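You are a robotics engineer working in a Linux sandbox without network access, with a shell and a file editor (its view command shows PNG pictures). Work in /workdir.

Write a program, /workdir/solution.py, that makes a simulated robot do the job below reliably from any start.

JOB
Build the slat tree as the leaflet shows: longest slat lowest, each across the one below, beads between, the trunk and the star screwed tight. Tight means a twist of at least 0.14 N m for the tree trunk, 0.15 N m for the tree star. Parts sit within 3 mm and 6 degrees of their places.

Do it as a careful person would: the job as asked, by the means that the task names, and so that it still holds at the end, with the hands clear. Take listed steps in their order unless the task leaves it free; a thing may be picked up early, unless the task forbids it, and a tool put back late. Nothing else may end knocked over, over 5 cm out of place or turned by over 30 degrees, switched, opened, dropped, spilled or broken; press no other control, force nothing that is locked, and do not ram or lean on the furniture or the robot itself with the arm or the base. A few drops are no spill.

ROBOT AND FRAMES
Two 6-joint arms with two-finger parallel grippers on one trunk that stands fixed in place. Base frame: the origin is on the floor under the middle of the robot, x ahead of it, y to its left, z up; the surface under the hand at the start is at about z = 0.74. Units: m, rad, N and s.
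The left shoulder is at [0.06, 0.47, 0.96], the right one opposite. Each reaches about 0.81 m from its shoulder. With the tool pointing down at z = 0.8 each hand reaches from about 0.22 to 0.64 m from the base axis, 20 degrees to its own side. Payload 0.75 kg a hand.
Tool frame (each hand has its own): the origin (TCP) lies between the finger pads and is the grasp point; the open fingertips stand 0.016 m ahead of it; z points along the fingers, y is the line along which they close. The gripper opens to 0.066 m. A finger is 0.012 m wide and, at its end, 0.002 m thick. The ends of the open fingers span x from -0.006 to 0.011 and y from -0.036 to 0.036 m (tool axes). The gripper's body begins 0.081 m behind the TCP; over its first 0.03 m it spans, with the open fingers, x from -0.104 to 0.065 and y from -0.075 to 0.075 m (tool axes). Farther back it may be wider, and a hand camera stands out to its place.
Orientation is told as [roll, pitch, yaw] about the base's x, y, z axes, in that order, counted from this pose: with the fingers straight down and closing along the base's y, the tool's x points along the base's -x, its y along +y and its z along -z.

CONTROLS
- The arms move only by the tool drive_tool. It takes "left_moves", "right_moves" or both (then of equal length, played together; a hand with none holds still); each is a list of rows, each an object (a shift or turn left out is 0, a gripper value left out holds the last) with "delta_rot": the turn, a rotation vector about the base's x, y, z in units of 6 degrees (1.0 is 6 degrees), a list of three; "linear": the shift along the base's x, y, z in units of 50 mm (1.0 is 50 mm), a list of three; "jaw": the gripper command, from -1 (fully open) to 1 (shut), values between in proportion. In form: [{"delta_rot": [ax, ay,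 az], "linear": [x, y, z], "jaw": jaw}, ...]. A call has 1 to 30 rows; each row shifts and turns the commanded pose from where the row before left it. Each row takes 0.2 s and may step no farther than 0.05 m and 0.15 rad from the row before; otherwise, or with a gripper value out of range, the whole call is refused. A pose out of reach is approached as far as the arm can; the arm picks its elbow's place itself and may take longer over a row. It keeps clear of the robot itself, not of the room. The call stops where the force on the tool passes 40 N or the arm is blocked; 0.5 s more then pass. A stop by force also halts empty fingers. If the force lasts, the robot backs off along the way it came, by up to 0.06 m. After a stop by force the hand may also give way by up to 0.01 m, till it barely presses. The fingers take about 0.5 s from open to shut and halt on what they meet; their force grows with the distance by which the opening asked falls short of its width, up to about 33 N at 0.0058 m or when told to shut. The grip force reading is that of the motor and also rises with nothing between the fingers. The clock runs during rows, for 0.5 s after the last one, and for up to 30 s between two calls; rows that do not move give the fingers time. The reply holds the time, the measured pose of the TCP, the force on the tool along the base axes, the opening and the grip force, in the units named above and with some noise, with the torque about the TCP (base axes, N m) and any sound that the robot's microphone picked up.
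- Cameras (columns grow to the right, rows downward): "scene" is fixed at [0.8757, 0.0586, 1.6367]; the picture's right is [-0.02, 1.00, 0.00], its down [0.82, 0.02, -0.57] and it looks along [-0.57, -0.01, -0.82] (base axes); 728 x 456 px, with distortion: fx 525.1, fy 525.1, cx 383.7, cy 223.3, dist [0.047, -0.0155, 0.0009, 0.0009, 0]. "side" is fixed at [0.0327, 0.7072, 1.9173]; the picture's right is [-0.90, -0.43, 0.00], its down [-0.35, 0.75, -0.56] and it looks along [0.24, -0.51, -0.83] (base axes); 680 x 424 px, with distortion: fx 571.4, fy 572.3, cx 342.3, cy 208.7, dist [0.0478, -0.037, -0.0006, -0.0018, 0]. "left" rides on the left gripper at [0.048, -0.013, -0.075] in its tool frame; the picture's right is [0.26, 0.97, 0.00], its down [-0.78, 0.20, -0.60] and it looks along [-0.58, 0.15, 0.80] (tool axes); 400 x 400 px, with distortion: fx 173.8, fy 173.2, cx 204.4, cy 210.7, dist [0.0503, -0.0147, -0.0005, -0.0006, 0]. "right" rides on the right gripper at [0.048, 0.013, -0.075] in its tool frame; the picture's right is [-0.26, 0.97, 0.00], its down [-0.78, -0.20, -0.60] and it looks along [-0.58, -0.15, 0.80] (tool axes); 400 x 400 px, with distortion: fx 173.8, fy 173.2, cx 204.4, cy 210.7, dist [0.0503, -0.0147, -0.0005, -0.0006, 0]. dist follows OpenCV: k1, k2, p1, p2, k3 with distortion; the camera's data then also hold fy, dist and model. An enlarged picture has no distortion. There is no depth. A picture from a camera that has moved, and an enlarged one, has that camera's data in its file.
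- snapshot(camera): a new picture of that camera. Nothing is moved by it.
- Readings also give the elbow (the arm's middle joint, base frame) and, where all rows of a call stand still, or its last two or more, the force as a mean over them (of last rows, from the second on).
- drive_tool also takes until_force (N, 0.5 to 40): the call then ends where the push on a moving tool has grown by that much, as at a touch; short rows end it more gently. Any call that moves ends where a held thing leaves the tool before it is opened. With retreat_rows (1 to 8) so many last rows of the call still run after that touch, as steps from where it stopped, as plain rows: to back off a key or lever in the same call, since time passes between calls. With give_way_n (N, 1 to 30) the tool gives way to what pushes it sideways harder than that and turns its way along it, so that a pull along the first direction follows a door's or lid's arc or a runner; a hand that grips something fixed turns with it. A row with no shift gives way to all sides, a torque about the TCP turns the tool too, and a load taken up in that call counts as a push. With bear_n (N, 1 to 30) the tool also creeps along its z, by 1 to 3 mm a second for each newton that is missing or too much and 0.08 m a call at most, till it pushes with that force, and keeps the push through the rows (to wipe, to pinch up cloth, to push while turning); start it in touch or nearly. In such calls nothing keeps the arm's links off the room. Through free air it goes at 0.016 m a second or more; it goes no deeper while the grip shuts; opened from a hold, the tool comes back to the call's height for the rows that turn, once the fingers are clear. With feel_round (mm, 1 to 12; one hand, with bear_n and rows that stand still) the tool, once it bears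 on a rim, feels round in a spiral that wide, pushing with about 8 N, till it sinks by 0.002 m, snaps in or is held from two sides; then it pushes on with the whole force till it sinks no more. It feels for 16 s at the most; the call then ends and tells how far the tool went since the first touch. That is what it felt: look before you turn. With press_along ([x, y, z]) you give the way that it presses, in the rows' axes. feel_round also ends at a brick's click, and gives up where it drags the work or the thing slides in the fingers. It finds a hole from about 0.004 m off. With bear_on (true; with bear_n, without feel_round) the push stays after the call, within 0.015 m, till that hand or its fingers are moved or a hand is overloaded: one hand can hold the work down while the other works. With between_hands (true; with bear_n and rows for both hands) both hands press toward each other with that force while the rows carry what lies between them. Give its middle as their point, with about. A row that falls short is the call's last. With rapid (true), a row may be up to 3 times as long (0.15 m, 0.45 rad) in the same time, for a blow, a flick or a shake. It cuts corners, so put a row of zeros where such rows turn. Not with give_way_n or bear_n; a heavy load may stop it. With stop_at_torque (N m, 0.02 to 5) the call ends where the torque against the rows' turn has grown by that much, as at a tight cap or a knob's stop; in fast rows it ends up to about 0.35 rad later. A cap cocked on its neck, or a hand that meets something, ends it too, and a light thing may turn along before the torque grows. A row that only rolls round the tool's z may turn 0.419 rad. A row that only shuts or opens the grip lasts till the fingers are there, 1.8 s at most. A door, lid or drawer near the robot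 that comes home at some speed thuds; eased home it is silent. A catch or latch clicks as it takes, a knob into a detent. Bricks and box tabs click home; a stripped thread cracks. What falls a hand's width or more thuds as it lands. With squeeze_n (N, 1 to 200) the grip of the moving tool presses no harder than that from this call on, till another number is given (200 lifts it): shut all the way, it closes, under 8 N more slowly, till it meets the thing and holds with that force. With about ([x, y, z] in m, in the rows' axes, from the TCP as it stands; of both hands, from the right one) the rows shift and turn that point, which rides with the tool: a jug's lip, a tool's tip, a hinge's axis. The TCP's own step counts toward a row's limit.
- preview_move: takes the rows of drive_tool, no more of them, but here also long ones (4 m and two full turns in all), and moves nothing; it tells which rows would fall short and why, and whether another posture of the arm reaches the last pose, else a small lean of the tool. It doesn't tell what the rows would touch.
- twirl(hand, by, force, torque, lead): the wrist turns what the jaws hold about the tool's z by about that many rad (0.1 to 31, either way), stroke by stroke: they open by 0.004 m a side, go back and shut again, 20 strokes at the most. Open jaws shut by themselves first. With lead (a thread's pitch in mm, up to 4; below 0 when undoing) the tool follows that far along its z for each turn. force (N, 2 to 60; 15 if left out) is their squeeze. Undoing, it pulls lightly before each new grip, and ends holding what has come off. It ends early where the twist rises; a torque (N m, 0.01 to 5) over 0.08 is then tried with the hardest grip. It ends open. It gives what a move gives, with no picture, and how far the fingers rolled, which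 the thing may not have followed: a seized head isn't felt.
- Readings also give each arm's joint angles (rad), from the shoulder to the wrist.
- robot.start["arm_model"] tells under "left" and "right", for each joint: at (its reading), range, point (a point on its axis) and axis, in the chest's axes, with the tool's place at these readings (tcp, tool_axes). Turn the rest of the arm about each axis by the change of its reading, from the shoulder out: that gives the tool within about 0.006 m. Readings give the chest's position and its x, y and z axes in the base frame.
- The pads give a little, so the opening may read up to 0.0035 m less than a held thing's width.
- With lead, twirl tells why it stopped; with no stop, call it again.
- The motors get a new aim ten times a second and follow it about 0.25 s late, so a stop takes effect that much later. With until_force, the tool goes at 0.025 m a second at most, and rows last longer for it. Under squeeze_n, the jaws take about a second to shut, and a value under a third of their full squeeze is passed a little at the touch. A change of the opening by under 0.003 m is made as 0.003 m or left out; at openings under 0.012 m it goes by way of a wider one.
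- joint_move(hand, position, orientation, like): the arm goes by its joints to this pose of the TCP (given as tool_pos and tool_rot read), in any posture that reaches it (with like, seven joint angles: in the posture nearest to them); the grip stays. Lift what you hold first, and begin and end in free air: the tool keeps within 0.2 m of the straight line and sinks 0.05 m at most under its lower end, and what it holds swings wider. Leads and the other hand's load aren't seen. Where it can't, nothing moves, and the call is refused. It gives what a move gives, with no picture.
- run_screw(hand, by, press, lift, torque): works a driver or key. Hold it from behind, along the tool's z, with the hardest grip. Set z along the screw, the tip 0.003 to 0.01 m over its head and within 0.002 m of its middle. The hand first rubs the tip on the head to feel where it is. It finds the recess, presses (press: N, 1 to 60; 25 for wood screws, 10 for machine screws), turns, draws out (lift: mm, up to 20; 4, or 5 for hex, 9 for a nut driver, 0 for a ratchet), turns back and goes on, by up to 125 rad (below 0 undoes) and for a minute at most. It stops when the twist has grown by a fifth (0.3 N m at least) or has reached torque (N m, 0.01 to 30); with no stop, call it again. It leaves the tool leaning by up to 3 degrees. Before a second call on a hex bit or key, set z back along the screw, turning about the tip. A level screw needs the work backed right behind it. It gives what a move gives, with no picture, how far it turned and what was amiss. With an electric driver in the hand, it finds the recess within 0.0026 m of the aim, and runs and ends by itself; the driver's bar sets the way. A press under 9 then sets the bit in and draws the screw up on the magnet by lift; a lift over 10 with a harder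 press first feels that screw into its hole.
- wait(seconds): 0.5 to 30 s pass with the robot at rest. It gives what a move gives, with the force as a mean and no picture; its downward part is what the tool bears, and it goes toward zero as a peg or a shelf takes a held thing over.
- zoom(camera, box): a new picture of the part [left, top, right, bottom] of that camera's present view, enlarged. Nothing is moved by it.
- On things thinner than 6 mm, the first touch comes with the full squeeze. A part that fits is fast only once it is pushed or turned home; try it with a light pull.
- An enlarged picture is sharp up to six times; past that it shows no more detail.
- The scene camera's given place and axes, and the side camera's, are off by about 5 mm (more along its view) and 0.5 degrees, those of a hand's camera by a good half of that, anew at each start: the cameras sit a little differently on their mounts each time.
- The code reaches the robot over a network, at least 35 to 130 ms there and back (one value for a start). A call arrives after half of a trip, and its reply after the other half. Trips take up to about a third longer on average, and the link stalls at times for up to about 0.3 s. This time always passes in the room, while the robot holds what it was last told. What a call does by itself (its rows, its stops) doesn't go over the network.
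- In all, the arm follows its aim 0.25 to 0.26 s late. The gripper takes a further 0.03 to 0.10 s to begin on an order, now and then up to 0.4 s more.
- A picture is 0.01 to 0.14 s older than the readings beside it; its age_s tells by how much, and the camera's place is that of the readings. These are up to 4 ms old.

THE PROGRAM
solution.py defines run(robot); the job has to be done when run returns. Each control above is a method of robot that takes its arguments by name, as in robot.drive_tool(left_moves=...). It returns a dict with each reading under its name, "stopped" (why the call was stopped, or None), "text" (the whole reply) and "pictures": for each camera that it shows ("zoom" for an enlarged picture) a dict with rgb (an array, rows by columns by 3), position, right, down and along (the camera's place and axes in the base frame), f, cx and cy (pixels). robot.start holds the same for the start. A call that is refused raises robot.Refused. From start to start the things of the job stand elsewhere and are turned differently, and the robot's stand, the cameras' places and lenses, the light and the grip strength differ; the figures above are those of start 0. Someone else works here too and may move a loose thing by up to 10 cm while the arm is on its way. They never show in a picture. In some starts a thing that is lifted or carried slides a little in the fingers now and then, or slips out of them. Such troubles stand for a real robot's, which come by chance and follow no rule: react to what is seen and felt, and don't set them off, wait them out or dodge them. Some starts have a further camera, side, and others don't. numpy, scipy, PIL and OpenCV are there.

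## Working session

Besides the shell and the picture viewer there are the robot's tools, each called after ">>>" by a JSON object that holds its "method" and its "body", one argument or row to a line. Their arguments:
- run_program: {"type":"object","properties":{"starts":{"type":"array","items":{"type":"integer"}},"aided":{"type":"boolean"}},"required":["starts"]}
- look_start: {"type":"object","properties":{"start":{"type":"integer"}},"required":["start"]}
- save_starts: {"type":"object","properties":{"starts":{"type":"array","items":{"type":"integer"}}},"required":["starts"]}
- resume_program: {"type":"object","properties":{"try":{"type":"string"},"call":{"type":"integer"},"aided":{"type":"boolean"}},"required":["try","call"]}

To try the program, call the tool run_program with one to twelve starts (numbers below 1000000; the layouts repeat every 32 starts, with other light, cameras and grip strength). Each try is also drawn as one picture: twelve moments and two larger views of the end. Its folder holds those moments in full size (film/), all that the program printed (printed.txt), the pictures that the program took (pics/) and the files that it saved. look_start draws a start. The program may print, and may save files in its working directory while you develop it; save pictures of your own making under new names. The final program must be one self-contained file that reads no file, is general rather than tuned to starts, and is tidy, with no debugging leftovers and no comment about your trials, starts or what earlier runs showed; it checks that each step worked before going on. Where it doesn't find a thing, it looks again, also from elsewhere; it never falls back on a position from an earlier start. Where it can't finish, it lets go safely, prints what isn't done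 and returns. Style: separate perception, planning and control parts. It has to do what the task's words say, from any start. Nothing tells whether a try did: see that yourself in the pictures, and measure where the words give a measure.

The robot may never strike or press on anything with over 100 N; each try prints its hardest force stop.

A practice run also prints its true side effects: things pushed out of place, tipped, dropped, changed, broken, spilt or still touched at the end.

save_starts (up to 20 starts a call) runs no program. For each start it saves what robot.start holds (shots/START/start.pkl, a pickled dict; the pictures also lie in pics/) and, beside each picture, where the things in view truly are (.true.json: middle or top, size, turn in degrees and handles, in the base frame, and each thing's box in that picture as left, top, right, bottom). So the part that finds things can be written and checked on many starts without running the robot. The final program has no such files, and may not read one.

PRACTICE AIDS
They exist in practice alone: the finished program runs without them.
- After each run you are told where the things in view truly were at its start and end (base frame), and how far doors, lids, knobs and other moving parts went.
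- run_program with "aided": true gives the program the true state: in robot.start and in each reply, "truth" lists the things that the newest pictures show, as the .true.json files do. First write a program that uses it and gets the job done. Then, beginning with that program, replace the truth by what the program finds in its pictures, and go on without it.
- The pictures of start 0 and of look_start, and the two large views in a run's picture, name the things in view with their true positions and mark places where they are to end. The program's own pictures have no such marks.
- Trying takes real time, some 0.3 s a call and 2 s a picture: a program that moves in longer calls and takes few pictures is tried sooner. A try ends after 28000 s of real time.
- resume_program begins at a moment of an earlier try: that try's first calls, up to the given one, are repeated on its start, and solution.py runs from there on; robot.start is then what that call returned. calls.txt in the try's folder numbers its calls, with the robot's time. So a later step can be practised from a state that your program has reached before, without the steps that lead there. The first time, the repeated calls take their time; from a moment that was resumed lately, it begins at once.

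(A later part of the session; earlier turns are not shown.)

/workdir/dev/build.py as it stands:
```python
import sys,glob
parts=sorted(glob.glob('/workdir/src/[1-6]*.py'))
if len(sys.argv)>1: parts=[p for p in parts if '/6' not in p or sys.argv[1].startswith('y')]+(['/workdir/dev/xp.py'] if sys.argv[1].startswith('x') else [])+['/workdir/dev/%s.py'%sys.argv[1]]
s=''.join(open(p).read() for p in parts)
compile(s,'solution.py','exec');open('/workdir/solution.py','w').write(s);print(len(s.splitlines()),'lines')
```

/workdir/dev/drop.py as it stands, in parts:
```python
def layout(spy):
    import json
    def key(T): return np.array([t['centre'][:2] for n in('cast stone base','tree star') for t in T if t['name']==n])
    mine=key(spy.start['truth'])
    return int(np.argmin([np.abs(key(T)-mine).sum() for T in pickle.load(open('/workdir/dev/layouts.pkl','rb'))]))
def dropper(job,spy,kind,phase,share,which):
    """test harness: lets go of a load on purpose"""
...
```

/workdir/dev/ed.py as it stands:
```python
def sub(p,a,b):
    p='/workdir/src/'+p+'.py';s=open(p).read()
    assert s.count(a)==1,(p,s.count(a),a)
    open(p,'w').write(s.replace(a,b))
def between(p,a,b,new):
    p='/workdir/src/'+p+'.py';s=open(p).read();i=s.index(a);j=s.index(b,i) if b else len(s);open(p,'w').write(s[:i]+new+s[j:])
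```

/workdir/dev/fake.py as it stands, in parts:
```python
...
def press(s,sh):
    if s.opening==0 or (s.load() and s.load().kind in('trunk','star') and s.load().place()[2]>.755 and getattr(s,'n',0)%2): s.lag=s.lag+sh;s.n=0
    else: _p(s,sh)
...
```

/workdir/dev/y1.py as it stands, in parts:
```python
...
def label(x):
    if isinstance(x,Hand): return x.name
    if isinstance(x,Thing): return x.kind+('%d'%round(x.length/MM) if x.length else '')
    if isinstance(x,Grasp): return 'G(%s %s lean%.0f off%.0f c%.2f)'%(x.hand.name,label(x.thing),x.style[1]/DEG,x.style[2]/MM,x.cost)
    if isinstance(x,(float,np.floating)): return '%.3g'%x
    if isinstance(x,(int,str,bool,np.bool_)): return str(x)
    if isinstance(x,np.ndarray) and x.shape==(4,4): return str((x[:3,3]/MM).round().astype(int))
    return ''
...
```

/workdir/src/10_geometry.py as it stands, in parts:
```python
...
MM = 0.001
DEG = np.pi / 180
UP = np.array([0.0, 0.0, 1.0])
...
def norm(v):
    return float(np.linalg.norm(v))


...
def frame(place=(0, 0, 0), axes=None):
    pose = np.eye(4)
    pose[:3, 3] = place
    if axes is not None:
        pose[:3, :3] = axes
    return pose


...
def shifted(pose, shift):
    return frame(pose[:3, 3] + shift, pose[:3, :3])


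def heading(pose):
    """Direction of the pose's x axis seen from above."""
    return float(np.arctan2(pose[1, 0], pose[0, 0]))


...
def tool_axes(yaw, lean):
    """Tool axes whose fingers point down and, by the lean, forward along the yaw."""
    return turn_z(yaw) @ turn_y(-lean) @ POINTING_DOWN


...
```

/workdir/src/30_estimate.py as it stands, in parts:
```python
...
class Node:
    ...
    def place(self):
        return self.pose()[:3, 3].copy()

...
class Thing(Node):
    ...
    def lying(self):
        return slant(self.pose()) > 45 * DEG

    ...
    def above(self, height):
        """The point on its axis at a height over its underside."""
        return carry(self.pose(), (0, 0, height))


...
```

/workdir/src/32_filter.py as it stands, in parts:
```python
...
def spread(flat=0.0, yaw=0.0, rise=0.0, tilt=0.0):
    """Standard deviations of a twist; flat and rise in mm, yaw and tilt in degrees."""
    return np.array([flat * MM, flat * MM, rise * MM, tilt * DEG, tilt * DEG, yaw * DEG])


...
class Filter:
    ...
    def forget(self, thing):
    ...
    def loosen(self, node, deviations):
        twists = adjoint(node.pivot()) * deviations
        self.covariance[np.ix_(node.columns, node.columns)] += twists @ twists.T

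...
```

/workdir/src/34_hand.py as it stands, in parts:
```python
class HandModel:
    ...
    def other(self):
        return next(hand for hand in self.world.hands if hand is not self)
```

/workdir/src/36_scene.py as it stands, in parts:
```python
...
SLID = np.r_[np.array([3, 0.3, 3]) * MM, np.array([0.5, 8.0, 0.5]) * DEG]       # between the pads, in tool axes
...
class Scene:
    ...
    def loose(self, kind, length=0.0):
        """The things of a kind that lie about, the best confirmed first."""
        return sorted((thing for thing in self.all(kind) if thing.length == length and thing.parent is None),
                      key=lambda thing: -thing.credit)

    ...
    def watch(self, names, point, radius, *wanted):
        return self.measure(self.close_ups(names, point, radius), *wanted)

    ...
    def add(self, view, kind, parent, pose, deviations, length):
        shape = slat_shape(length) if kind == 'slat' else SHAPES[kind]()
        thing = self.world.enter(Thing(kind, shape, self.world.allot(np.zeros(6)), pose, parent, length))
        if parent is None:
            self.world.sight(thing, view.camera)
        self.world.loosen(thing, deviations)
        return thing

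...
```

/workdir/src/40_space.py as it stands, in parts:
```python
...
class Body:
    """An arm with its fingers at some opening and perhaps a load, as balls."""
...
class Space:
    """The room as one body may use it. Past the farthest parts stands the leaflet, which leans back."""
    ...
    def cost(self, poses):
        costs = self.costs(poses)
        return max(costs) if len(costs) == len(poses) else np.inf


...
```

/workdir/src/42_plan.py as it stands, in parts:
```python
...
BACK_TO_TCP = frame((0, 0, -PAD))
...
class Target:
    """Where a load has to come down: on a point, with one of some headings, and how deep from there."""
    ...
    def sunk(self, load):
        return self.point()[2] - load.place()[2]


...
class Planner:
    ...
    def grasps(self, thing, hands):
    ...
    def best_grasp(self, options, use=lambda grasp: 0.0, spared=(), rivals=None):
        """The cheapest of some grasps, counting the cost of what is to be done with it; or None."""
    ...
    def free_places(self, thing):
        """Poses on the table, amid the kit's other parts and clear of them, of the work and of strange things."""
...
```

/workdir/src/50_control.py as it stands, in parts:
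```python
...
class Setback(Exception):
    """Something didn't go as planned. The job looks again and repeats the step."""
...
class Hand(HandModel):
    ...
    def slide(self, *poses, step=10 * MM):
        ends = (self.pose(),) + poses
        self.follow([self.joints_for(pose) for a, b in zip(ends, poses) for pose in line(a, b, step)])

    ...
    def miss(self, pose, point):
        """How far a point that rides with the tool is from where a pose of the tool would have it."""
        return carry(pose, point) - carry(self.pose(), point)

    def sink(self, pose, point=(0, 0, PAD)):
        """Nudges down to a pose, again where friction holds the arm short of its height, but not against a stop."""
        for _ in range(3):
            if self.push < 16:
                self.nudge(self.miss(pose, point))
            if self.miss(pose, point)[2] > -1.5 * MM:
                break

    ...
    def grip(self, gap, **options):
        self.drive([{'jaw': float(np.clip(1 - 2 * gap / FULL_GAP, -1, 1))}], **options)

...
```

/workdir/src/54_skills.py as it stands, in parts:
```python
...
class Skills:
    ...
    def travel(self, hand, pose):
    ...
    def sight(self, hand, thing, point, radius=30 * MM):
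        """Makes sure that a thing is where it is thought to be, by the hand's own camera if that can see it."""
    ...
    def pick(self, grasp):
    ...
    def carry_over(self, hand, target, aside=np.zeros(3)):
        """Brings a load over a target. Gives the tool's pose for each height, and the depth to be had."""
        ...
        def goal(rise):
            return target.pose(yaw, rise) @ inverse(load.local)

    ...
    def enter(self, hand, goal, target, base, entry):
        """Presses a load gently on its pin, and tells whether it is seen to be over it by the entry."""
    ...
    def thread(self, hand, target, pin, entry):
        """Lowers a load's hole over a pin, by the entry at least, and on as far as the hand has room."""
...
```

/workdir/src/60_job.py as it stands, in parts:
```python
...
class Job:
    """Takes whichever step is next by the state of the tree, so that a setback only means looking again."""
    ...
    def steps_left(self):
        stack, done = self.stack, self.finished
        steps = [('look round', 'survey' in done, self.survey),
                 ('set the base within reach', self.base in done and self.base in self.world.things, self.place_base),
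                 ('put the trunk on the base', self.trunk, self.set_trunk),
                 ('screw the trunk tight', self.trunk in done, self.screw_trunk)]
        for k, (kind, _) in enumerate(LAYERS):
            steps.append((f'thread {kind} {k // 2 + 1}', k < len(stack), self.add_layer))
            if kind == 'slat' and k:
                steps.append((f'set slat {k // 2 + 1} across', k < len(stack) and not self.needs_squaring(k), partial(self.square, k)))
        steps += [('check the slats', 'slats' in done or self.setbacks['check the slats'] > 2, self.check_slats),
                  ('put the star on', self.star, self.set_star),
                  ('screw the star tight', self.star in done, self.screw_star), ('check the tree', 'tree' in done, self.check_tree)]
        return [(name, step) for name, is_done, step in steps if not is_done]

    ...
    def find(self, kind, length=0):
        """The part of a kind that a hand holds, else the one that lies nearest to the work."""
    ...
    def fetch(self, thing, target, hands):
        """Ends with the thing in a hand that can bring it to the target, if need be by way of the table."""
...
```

```bash
cd /workdir; rm -rf runs/034_*/pics runs/035_*/pics; cat dev/drop.py; cat dev/y1.py; cat src/20_shapes.py
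```

```text
def layout(spy):
    import json
    def key(T): return np.array([t['centre'][:2] for n in('cast stone base','tree star') for t in T if t['name']==n])
    mine=key(spy.start['truth'])
    return int(np.argmin([np.abs(key(T)-mine).sum() for T in pickle.load(open('/workdir/dev/layouts.pkl','rb'))]))
def dropper(job,spy,kind,phase,share,which):
    """test harness: lets go of a load on purpose"""
    d0=Hand.drive;state=dict(done=set())
    def drive(self,rows,**k):
        load=self.load();step=job.steps_left()[0][0] if job.steps_left() else ''
        if load and load.kind==kind and spy.tag==phase and len(rows)>(5 if phase=='pick' else 9) and any(w in step for w in which) and step not in state['done'] and not k:
            state['done'].add(step);rows=[dict(r) for r in rows];i=int(share*(len(rows)-3));spy.say('DROP',step,i,len(rows))
            rows[i]['jaw']=float(1-2*min(FULL_GAP,self.gap+0.016)/FULL_GAP);rows+=[dict(STILL) for _ in range(max(0,i+5-len(rows))+3)]
            rows[i+4]['jaw']=1.0
            print('DROP',step)
        return d0(self,rows,**k)
    Hand.drive=drive

# ---- dev wrapper: logging only ----
import pickle,time,traceback,os
np.set_printoptions(precision=1,suppress=True,linewidth=200)
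LOG=[];REPLAY=None;STOP=None;RESUME=None;HOOK=None
import glob,io,sys
if os.path.exists('/workdir/dev/opt.py'): exec(open('/workdir/dev/opt.py').read())
def folder(n):
    a,_,b=str(n).partition('.');return glob.glob('/workdir/runs/%03d_start%s'%(int(a),b or '*'))[0]
class Halt(BaseException): pass
class Spy:
    def __init__(s,r):
        s.r=r;s.start=r.start;s.Refused=r.Refused;s.tag='';s.n=0;s.old=[];s.clock=0;s.depth=0;s.out=open('trace.txt','w');s.truth=None;s.skip=None
        if REPLAY:
            d=folder(REPLAY[0]);s.start=pickle.load(open(d+'/start.pkl','rb'))
            s.old=[e for f in sorted(glob.glob(d+'/log_*.pkl')) for e in pickle.load(open(f,'rb'))];s.old=([None]*(s.old[0]['n']-1)+s.old)[:REPLAY[1]]
    def say(s,*a): print('%4d %5.0f %s'%(s.n,s.clock,' '*s.depth),*a,file=s.out,flush=True)
    def __getattr__(s,n):
        def f(**k):
            if s.n<len(s.old):
                e=s.old[s.n];assert (e['kind']=='pic')==(n in('snapshot','zoom')),(s.n,n)
                r=e['r'] if e['kind']=='move' else dict(pictures={'zoom' if n=='zoom' else k['camera']:e['pic']},truth=e['truth'])
                if s.n==len(s.old)-1: s.say('-- live from here')
            else: r=getattr(s.r,n)(**k)
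            s.n+=1;s.clock=r.get('clock',s.clock)
            if n in('snapshot','zoom'): LOG.append(dict(kind='pic',tag=s.tag,cam=k['camera'],pic=list(r['pictures'].values())[0],truth=r.get('truth'),n=s.n));s.truth=r.get('truth')
            else:
                LOG.append(dict(kind='move',tag=s.tag,call=n,args=k,r={a:b for a,b in r.items() if a!='pictures'},n=s.n))
                odd=[l for l in r['text'].split('\n') if any(w in l.lower() for w in('sound','heard','thud','click','crack','short'))]
                if r['stopped'] or odd: s.say('!!',r['stopped'],odd)
            return r
        return f
def label(x):
    if isinstance(x,Hand): return x.name
    if isinstance(x,Thing): return x.kind+('%d'%round(x.length/MM) if x.length else '')
    if isinstance(x,Grasp): return 'G(%s %s lean%.0f off%.0f c%.2f)'%(x.hand.name,label(x.thing),x.style[1]/DEG,x.style[2]/MM,x.cost)
    if isinstance(x,(float,np.floating)): return '%.3g'%x
    if isinstance(x,(int,str,bool,np.bool_)): return str(x)
    if isinstance(x,np.ndarray) and x.shape==(4,4): return str((x[:3,3]/MM).round().astype(int))
    return ''
NAMES={'tree slat':'slat','barrel bead':'bead','cast stone base':'base','tree trunk':'trunk','tree star':'star','trunk holder':'holder'}
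def instrument(spy,job):
    def wrapm(cls,name,after=None):
        g=getattr(cls,name)
        def f(self,*a,**k):
            spy.say(name,*[l for l in map(label,a) if l]);spy.depth+=1;old=spy.tag;spy.tag=name
            try:
                r=g(self,*a,**k)
                if after: spy.say('=',after(self,a,r))
                return r
            except Setback as e:
                if not hasattr(e,'said'): e.said=1;spy.say('SETBACK',e)
                raise
            finally: spy.depth-=1;spy.tag=old
        setattr(cls,name,f)
    inv=lambda s,a,r:' '.join('%s(%d,%d)'%(label(t),t.credit,len(t.witnesses)) for t in s.world.things)
    for n in 'survey look_again'.split(): wrapm(Job,n,inv)
    for n in 'recover inspect_top check_slats locate_tree place_base set_trunk screw_trunk add_layer square set_star screw_star check_tree clear_hands put_aside'.split():
        if hasattr(Job,n): wrapm(Job,n)
    def wrapq(cls,name,after):
        g=getattr(cls,name)
        def f(self,*a,**k):
            r=g(self,*a,**k);spy.say(name,after(self,a,r));return r
        setattr(cls,name,f)
    wrapm(Skills,'pick',lambda s,a,r:('gap %.1f'%(a[0].hand.gap/MM),'in hand',str((a[0].thing.local[:3,3]-a[0].grip[:3,3])/MM),str(turn_vector(a[0].thing.local[:3,:3]@a[0].grip[:3,:3].T)/DEG)))
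    for n in 'set_down thread hold_down regrip draw'.split(): wrapm(Skills,n)
    wrapm(Skills,'wrench',lambda s,a,r:r)
    wrapq(Skills,'line_up',lambda s,a,r:(r,str(a[0].miss(a[1](0),a[0].load().local[:3,3])/MM)))
    def wraps(name,after):
        g=getattr(Skills,name)
        def f(*a):
            r=g(*a);spy.say(name,after(a,r));return r
        setattr(Skills,name,staticmethod(f))
    wraps('stroke',lambda a,r:(r,a[0].twist,'q6 %.2f'%a[0].arm.read[5],'z %.1f'%(a[1].local[2,3]/MM)))
    wraps('spin',lambda a,r:(r,a[0].twist,'gap %.1f'%(a[0].gap/MM),'z %.1f'%(job.trunk.local[2,3]/MM)))
    wrapq(Hand,'press',lambda s,a,r:'%s %s lag %s z %.1f'%(s.name,a[0]/MM,s.lag/MM,(s.load() or s.tool).place()[2]/MM))
    wrapq(Hand,'roll',lambda s,a,r:'%.2f %s %s q6 %.2f'%(a[0],r,s.twist,s.arm.read[5]))
    wrapq(Scene,'relocate',lambda s,a,r:r)
    wrapq(Skills,'enter',lambda s,a,r:(r,str((a[0].load().place()-a[2].point())/MM)))
    wrapq(Job,'measure_slats',lambda s,a,r:str(np.array([s.askew(k) for k in range(2,len(s.stack),2)])/DEG))
    wrapq(Hand,'holds',lambda s,a,r:(r,s.gap))
    def record(view,sightings):
        W=job.world;e=view.entry
        if e and e['kind']=='pic':
            e.update(campose=view.camera.pose(),white=view.camera.white,things=[(t.kind,t.length,t.pose()) for t in W.things],tools=[(h.pose(),h.gap) for h in W.hands])
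    v0=View.__init__
    def vinit(self,*a): v0(self,*a);self.entry=LOG[-1] if LOG else None
    View.__init__=vinit
    g0=Scene.study
    def study(self,view):
        t0=time.process_time();b=view.camera.pose();S=g0(self,view);d=inverse(b)@view.camera.pose();record(view,S)
        spy.say('. %s%s %.1fmm %.1fdeg'%(view.camera.name[:2],'z' if view.lens.distortion is None else '',norm(d[:3,3])/MM,norm(turn_vector(d[:3,:3]))/DEG),' '.join('%s%d%s'%(t.kind[:2].upper() if q.missing else t.kind[:2],min(9,q.share*10),'' if q.missing else '!' if q.amiss else '' if q.seen else '?') for t,q in S.items() if q.points>=8),'%.1fs'%(time.process_time()-t0))
        return S
    Scene.study=study
    for n in('measure','take_stock'):
        def mk(g):
            def f(self,view,*a):
                r=g(self,view,*a)
                for v in (view if isinstance(view,list) else [view]):
                    if v: record(v,None)
                return r
            return f
        setattr(Scene,n,mk(getattr(Scene,n)))
    p0=Job.attempt
    def attempt(self,name,step):
        if STOP and STOP in name: raise Halt()
        with open('state_%04d.pkl'%spy.n,'wb') as f: Pk(f).dump((name,job.__dict__))
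        def traced():
            try: step()
            except Setback as e:
                if not hasattr(e,'said'): spy.say('SETBACK',e)
                raise
            except Exception: spy.say('CRASH',traceback.format_exc()[-1500:]);print('CRASH');raise
        return p0(self,name,traced)
    Job.attempt=attempt
    r0=Scene.refit
    def refit(self,views,S,thing,slack):
        p=thing.pose();r0(self,views,S,thing,slack);d=inverse(p)@thing.pose()
        if norm(d[:3,3])>1e-6: spy.say('  REFIT',label(thing),'%.1fmm %.1fdeg'%(norm(d[:3,3])/MM,norm(turn_vector(d[:3,:3]))/DEG))
    Scene.refit=refit
    g1=Filter.update
    def update(self,view,things):
        S=g1(self,view,things)
        if 'refit' in(sys._getframe(1).f_code.co_name,sys._getframe(2).f_code.co_name) and any(q.points>=8 for q in S.values()): spy.say('  again',view.camera.name[:2],' '.join('%s%d%s(%d)'%(t.kind[:2].upper() if q.missing else t.kind[:2],min(9,q.share*10),'!'*(q.amiss and not q.missing),q.merit) for t,q in S.items() if q.points>=8))
        return S
    Filter.update=update
class Pk(pickle.Pickler):
    def persistent_id(s,o):
        if isinstance(o,Spy): return 'robot'
        if isinstance(o,type) and globals().get(o.__name__) is o and o.__module__==__name__: return 'c:'+o.__name__
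def restore(spy,run,n):
    class Un(pickle.Unpickler):
        def persistent_load(s,p): return spy if p=='robot' else globals()[p[2:]]
    name,d=Un(open(folder(run)+'/state_%04d.pkl'%n,'rb')).load()
    job=Job.__new__(Job);job.__dict__.update(d);spy.n=n
    return job
def run(robot):
    spy=Spy(robot);t0=time.time()
    try:
        job=restore(spy,*RESUME) if RESUME else Job(spy)
        instrument(spy,job)
        if HOOK: HOOK(job,spy)
        job.run()
    except Halt: print('halted')
    except Exception: print(traceback.format_exc()[-900:])
    finally:
        print('calls',spy.n,'sim %.0f'%spy.clock,'real %.0f'%(time.time()-t0),'cpu %.0f'%time.process_time())
        LOG[:]=[shrink(e) for e in LOG]
        pickle.dump(spy.start,open('start.pkl','wb'))
        for k in range(0,len(LOG),120): pickle.dump(LOG[k:k+120],open('log_%02d.pkl'%(k//120),'wb'))
def shrink(e): return e

# ======================================================================================
# Shapes. A part's origin is the middle of its underside, with z along its hole.
# ======================================================================================

TABLE_Z = 0.74
BASE_RADIUS, BASE_HEIGHT, STUD_TOP = 47 * MM, 24.3 * MM, 36.4 * MM
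COLLAR_RADIUS, COLLAR_HEIGHT, ROD_RADIUS, TRUNK_HEIGHT = 13 * MM, 34 * MM, 3 * MM, 186 * MM
SLAT_LENGTHS = [190 * MM, 165 * MM, 140 * MM, 115 * MM, 90 * MM, 65 * MM]
SLAT_WIDTH, SLAT_HEIGHT, HOLE_RADIUS = 23.6 * MM, 10.8 * MM, 3.5 * MM
BEAD_RADIUS, BEAD_HEIGHT = 10.3 * MM, 14.8 * MM
STAR_HEIGHT, STAR_RADIUS, STAR_THICKNESS = 67 * MM, 28 * MM, 11.3 * MM
TRUNK_SEAT, STAR_SEAT = 5 * MM, 8 * MM      # floors of the holder's two pockets
POCKET_OFFSET = 40 * MM
FINGERTIP = 16 * MM                         # ahead of the TCP
PAD = 10 * MM                               # the middle of the pinch, ahead of the TCP
FULL_GAP = 66 * MM


class Solid:
    """A convex piece of a thing. Its outline is looked for in pictures unless paint is None."""

    def __init__(self, points, paint, coarse=None, waist=(0, -np.inf, np.inf)):
        """The waist is an axis and two bounds on it, beyond which lie the ends of a long thing."""
        self.points, self.paint, self.waist = np.asarray(points, float), paint, waist
        self.coarse = self.points if coarse is None else coarse
        self.planes = np.unique(ConvexHull(self.coarse).equations.round(6), axis=0)
        self.middle = (self.coarse.min(0) + self.coarse.max(0)) / 2
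        self.radius = np.linalg.norm(self.coarse - self.middle, axis=1).max()
        self.girth = np.ptp(self.coarse, axis=0).min()

    def stretches(self, points, eye, pixel):
        """Masks that split outline points, each with whether it is a landmark."""
        axis, low, high = self.waist
        below, above = points[:, axis] < low, points[:, axis] > high
        return [(~below & ~above, False), (below, True), (above, True)]


class Plank(Solid):
    """A lacquered board. A side that is seen at a glancing angle mirrors the table and hardly shows its paint."""

    def blur(self, points, eye):
        """How far within the outline the paint may seem to end."""
        sides = self.planes[np.abs(self.planes[:, 2]) < 0.01]
        rays = (eye - points) / np.linalg.norm(eye - points, axis=1)[:, None]
        glances = rays @ sides[:, :3].T
        pale = (points @ sides[:, :3].T + sides[:, 3] > -0.9 * MM) & (glances > 0) & (glances < 0.3)
        return self.girth * (pale * glances / np.hypot(glances, rays[:, 2:] + 1e-9)).max(1)


class Rim:
    """A circular edge within a thing's outline, seen only from the side that it faces."""

    def __init__(self, radius, z, paint, facing=1):
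        self.points, self.paint, self.facing = rings([(radius, z)], 48), paint, facing
        self.middle, self.radius, self.girth = np.array([0, 0, z]), radius, 2 * radius

    def faces(self, eye, pixel):
        return self.facing * (eye - self.middle)[2] > 0.4 * norm(eye - self.middle) and self.radius > 5 * pixel

    def stretches(self, points, eye, pixel):
        return [(np.full(len(points), self.faces(eye, pixel)), False)]


class Mouth(Rim):
    """One end of a hole: dark within (paint 'hole'), or bounding the paint where one sees right through."""

    def __init__(self, z, other_z, paint):
        super().__init__(HOLE_RADIUS, z, paint, np.sign(z - other_z))
        self.other_z = other_z

    def stretches(self, points, eye, pixel):
        share = (self.other_z - eye[2]) / (self.middle[2] - eye[2] + 1e-9)
        room = self.radius - np.linalg.norm(eye[:2] + share * (points - eye)[:, :2], axis=1)
        return [((room < 0) & self.faces(eye, pixel) if self.paint == 'hole' else room > max(4 * pixel, 0.3 * MM), True)]


def rings(profile, count):
    a = np.arange(count) * 2 * np.pi / count
    return np.concatenate([np.c_[r * np.cos(a), r * np.sin(a), np.full(count, z)] for r, z in profile])


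def lathe(profile_mm, paint, waist_mm=(-np.inf, np.inf)):
    profile = np.array(profile_mm) * MM
    return Solid(rings(profile, 48), paint, rings(profile, 12), (2, *np.multiply(waist_mm, MM)))


def box(low_mm, high_mm, paint=None):
    ends = np.array([low_mm, high_mm]) * MM
    return Solid([[x, y, z] for x in ends[:, 0] for y in ends[:, 1] for z in ends[:, 2]], paint)


def hole(height, paint):
    ends = 0.7 * MM, height - 0.7 * MM
    return [Mouth(z, other_z, look) for z, other_z in (ends, ends[::-1]) for look in ('hole', paint)]


def slat_shape(length):
    layers = []
    for z, inset in ((0, 0.6 * MM), (0.6 * MM, 0), (SLAT_HEIGHT - 0.6 * MM, 0), (SLAT_HEIGHT, 0.6 * MM)):
        end, side = length / 2 - 0.3 * MM - 1.41 * inset, SLAT_WIDTH / 2 - inset
        neck = end - 0.92 * side
        layers.append([(x, y, z) for x, y in ((end, 0), (neck, side), (-neck, side), (-end, 0), (-neck, -side), (neck, -side))])
    return [Plank(np.concatenate(layers), 'green', waist=(0, 10 * MM - length / 2, length / 2 - 10 * MM))] + hole(SLAT_HEIGHT, 'green')


def bead_shape():
    return [lathe([(8.6, 0), (10, 2.2), (10.3, 4.2), (10.3, 10.6), (10, 12.6), (8.6, 14.8)], 'red')] + hole(BEAD_HEIGHT, 'red')


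def base_shape():
    return [lathe([(47, 0), (45, 22), (43.1, 24.3)], 'stone'), Rim(43.1 * MM, BASE_HEIGHT, 'stone'),
            lathe([(3.85, 24.3), (3.85, 35.4), (2.85, 36.4)], 'yellow')]


def trunk_shape():
    return [lathe([(12, 0), (12.9, 1), (12.9, 33), (12, 34)], 'brown', (35, np.inf)), Rim(12.9 * MM, 33 * MM, 'brown'),
            lathe([(2.8, 34), (2.8, 185), (1.9, 186)], 'yellow', (0, 184.5))]


def star_shape():
    middle = np.array([0, STAR_HEIGHT - STAR_RADIUS])
    pieces = [lathe([(11, 0), (11, 11), (8.5, 18), (5, 25)], 'yellow')]
    for k in range(5):
        corners = [middle + r * np.array([np.sin(a), np.cos(a)]) for r, a in
                   ((0, 0), (0.48 * STAR_RADIUS, (72 * k - 36) * DEG), (STAR_RADIUS, 72 * k * DEG),
                    (0.48 * STAR_RADIUS, (72 * k + 36) * DEG))]
        pieces.append(Solid([[x, s * STAR_THICKNESS / 2, z] for x, z in corners for s in (-1, 1)], 'yellow'))
    return pieces


def holder_shape():
    return [box((-74.9, -30, 0), (74.9, 30, 15.3), 'wood')]


def finger_shape(side):
    """A finger in tool axes, with its pad on the plane y = 0, from sections (half width, y, y, z)."""
    sections = [(7, 0, 2, 16), (12, 0, 9, -10), (19, 5, 17, -38), (29, 7, 27, -52), (27, 7, 27, -81)]
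    corners = MM * np.array([[(s * x, side * y, z) for s in (-1, 1) for y in (inner, outer)] for x, inner, outer, z in sections])
    return [Solid(corners[:3].reshape(-1, 3), None), Solid(corners[2:].reshape(-1, 3), None)]


DECK = box((-300, -700, 778), (181, 700, 841))    # the robot's own platform, in the base frame

# Balls (x, y, z, radius) in tool axes: the finger rail, the wrist, the bracket and the camera.
PALM_BALLS = MM * np.array(
    [(x, y, -96, 17) for x in (-15, 15) for y in (-60, -36, -12, 12, 36, 60)]
    + [(0, 0, z, 32) for z in (-125, -150, -175, -200)]
    + [(-45, 0, -125, 20), (-80, -10, -110, 25), (-80, 10, -110, 25), (53, -13, -80, 13), (53, 13, -80, 13)], float)

# Balls that fill a finger, from its tip on, with its pad on the plane y = 0.
FINGER_BALLS = MM * np.array([(side * x, y, z, radius) for x, y, z, radius in (
    (4, 1, 13, 3), (5, 2, 5, 4), (7, 4, -7, 5), (9, 7, -21, 7), (11, 11, -37, 9), (17, 17, -55, 13), (17, 17, -72, 13))
    for side in (-1, 1)], float)


def balls_of(kind, length):
    """Balls that roughly fill a part, the one at its middle first."""
    if kind == 'slat':
        ends = length / 2 / MM - 11
        return MM * np.array([(x, 0, 5, 12) for x in np.r_[0, np.linspace(-ends, ends, 8)]])
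    if kind == 'holder':
        return MM * np.array([(x, 0, 0, 33) for x in (0, -55, -28, 28, 55)], float)
    if kind == 'base':
        return np.c_[np.vstack([(0, 0, 12 * MM), rings([(33 * MM, 12 * MM)], 10)]), np.full(11, 16 * MM)]
    return MM * np.array({'bead': [(0, 0, 7, 11)], 'star': [(0, 0, 39, 28), (0, 0, 7, 12)],
                          'trunk': [(0, 0, z, 15 if z < 34 else 7) for z in (90, 10, 24, 45, 60, 75, 105, 120, 150, 180)]}[kind], float)


def carry_balls(pose, balls):
    return np.c_[carry(pose, balls[:, :3]), balls[:, 3]]
```

```bash
cd /workdir; cat > dev/e.py <<'E'
from ed import *
between('54_skills','    def enter(self','    def thread(self','''    def enter(self, hand, goal, target, base, entry):
        """Presses a load gently on its pin, and tells whether it is seen to be over it by the entry.

        It looks before it presses harder, as a pin that has missed the hole would push the load out of the fingers.
        """
        load = hand.load()
        for push in (5.5 * MM, 11 * MM):
            for _ in range(8):
                if target.sunk(load) < entry + 2 * MM and hand.lag[2] > -push:
                    astray = hand.miss(goal(0), load.local[:3, 3]) * (1, 1, 0) * (target.sunk(load) < entry and norm(hand.lag[:2]) < 2.5 * MM)
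                    hand.press(astray - max(0.5 * MM, 3.5 * MM - 1.5 * norm(astray)) * UP)
            self.world.loosen(load, SLID / 3)
            self.world.loosen(base, spread(0.5))
            if self.scene.watch([hand.name, hand.other().name], target.point(), max(0.45 * load.length, 30 * MM), base)[load] < 1:
                self.sight(hand, load, load.place, 0)
            offset = norm((load.place() - target.point())[:2])
            if target.sunk(load) > entry or offset > 3 * MM:
                break
        return target.sunk(load) > entry and offset < 8 * MM

''')
E
python dev/e.py
cat > dev/t_stray.py <<'E'
exec(open('/workdir/dev/drop.py').read())
def HOOK(job,spy):
    global STOP
    L=layout(spy);mode=PLAN[L];spy.say('MODE',mode);print(mode)
    s0=job.steps_left;done=set()
    def extra(name,step):
        def steps():
            S=s0()
            if S and S[0][0]=='put the trunk on the base' and name not in done: return [(name,step)]+S
            return S
        Job.steps_left=lambda self:steps()
    def virtual(kind):
        return Target(lambda:job.base.above(0.21),upright=kind=='star',screwed=kind=='star',depth=0.04*(kind=='bead'))
    if mode[0]=='star':
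        dropper(job,spy,'star',mode[1],mode[2],['test'])
        def step():
            t=virtual('star');h=job.fetch(job.find('star'),t,[job.right]);job.skills.carry_over(h,t);print('TEST OK');done.add('test')
        spy.tag='';extra('test',step);STOP='put the trunk'
    if mode[0]=='trunk':
        dropper(job,spy,'trunk',mode[1],mode[2],['put the trunk']);STOP='screw the trunk'
    if mode[0]=='bead':
        def step():
            if 'laid' not in done:
                bead=job.find('bead');P=job.planner
                g=P.best_grasp([g for g in P.grasps(bead,[job.right]) if abs(g.style[1]+35*DEG)<.01])or P.best_grasp([g for g in P.grasps(bead,[job.right]) if abs(g.style[1]+25*DEG)<.01])
                job.skills.pick(g);h=g.hand
                best=None
                for pose in P.free_places(bead):
                    tool=frame(pose[:3,3]+(0,0,0.0125),tool_axes(heading(pose),g.style[1]+85*DEG))@BACK_TO_TCP
                    c=Space(job.scene,Body(h,0.04)).cost([shifted(tool,.05*UP),tool])+3*norm(pose[:2,3]-mode[1])
                    if best is None or c<best[0]: best=c,tool
                tool=best[1];job.skills.travel(h,shifted(tool,.05*UP));h.slide(shifted(tool,.015*UP));h.sink(shifted(tool,.005*UP));h.sink(tool)
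                job.world.forget(bead);h.grip(.036);h.slide(shifted(tool,.05*UP));done.add('laid');done.add(tuple(tool[:2,3]))
                raise Setback('laid on its side')
            spot=np.array([d for d in done if isinstance(d,tuple)][0])
            held=[h.load() for h in job.hands if h.load()]
            B=held or sorted(job.scene.loose('bead'),key=lambda b:(not b.lying(),norm(b.place()[:2]-spot)))
            spy.say('beads',[(label(b.pose()),b.lying()) for b in B])
            t=virtual('bead');h=job.fetch(B[0],t,job.hands);job.skills.carry_over(h,t);print('TEST OK');done.add('test')
        extra('test',step);STOP='put the trunk'
E
cat > dev/opt.py <<'E'
PLAN={0:('star','pick',0.3),1:('star','pick',0.6),2:('star','pick',0.9),3:('star','pick',0.5),4:('trunk','pick',0.3),5:('trunk','pick',0.6),6:('trunk','pick',0.9),7:('trunk','pick',0.5),
8:('bead',(0.35,-0.2)),9:('bead',(0.45,-0.1)),10:('bead',(0.3,-0.25)),11:('bead',(0.4,0.1))}
exec(open('/workdir/dev/t_stray.py').read())
E
python dev/build.py y1; python - <<'E'
import pickle,numpy as np
print(len(pickle.load(open('/workdir/dev/layouts.pkl','rb'))))
E
```

```text
2853 lines
32
```

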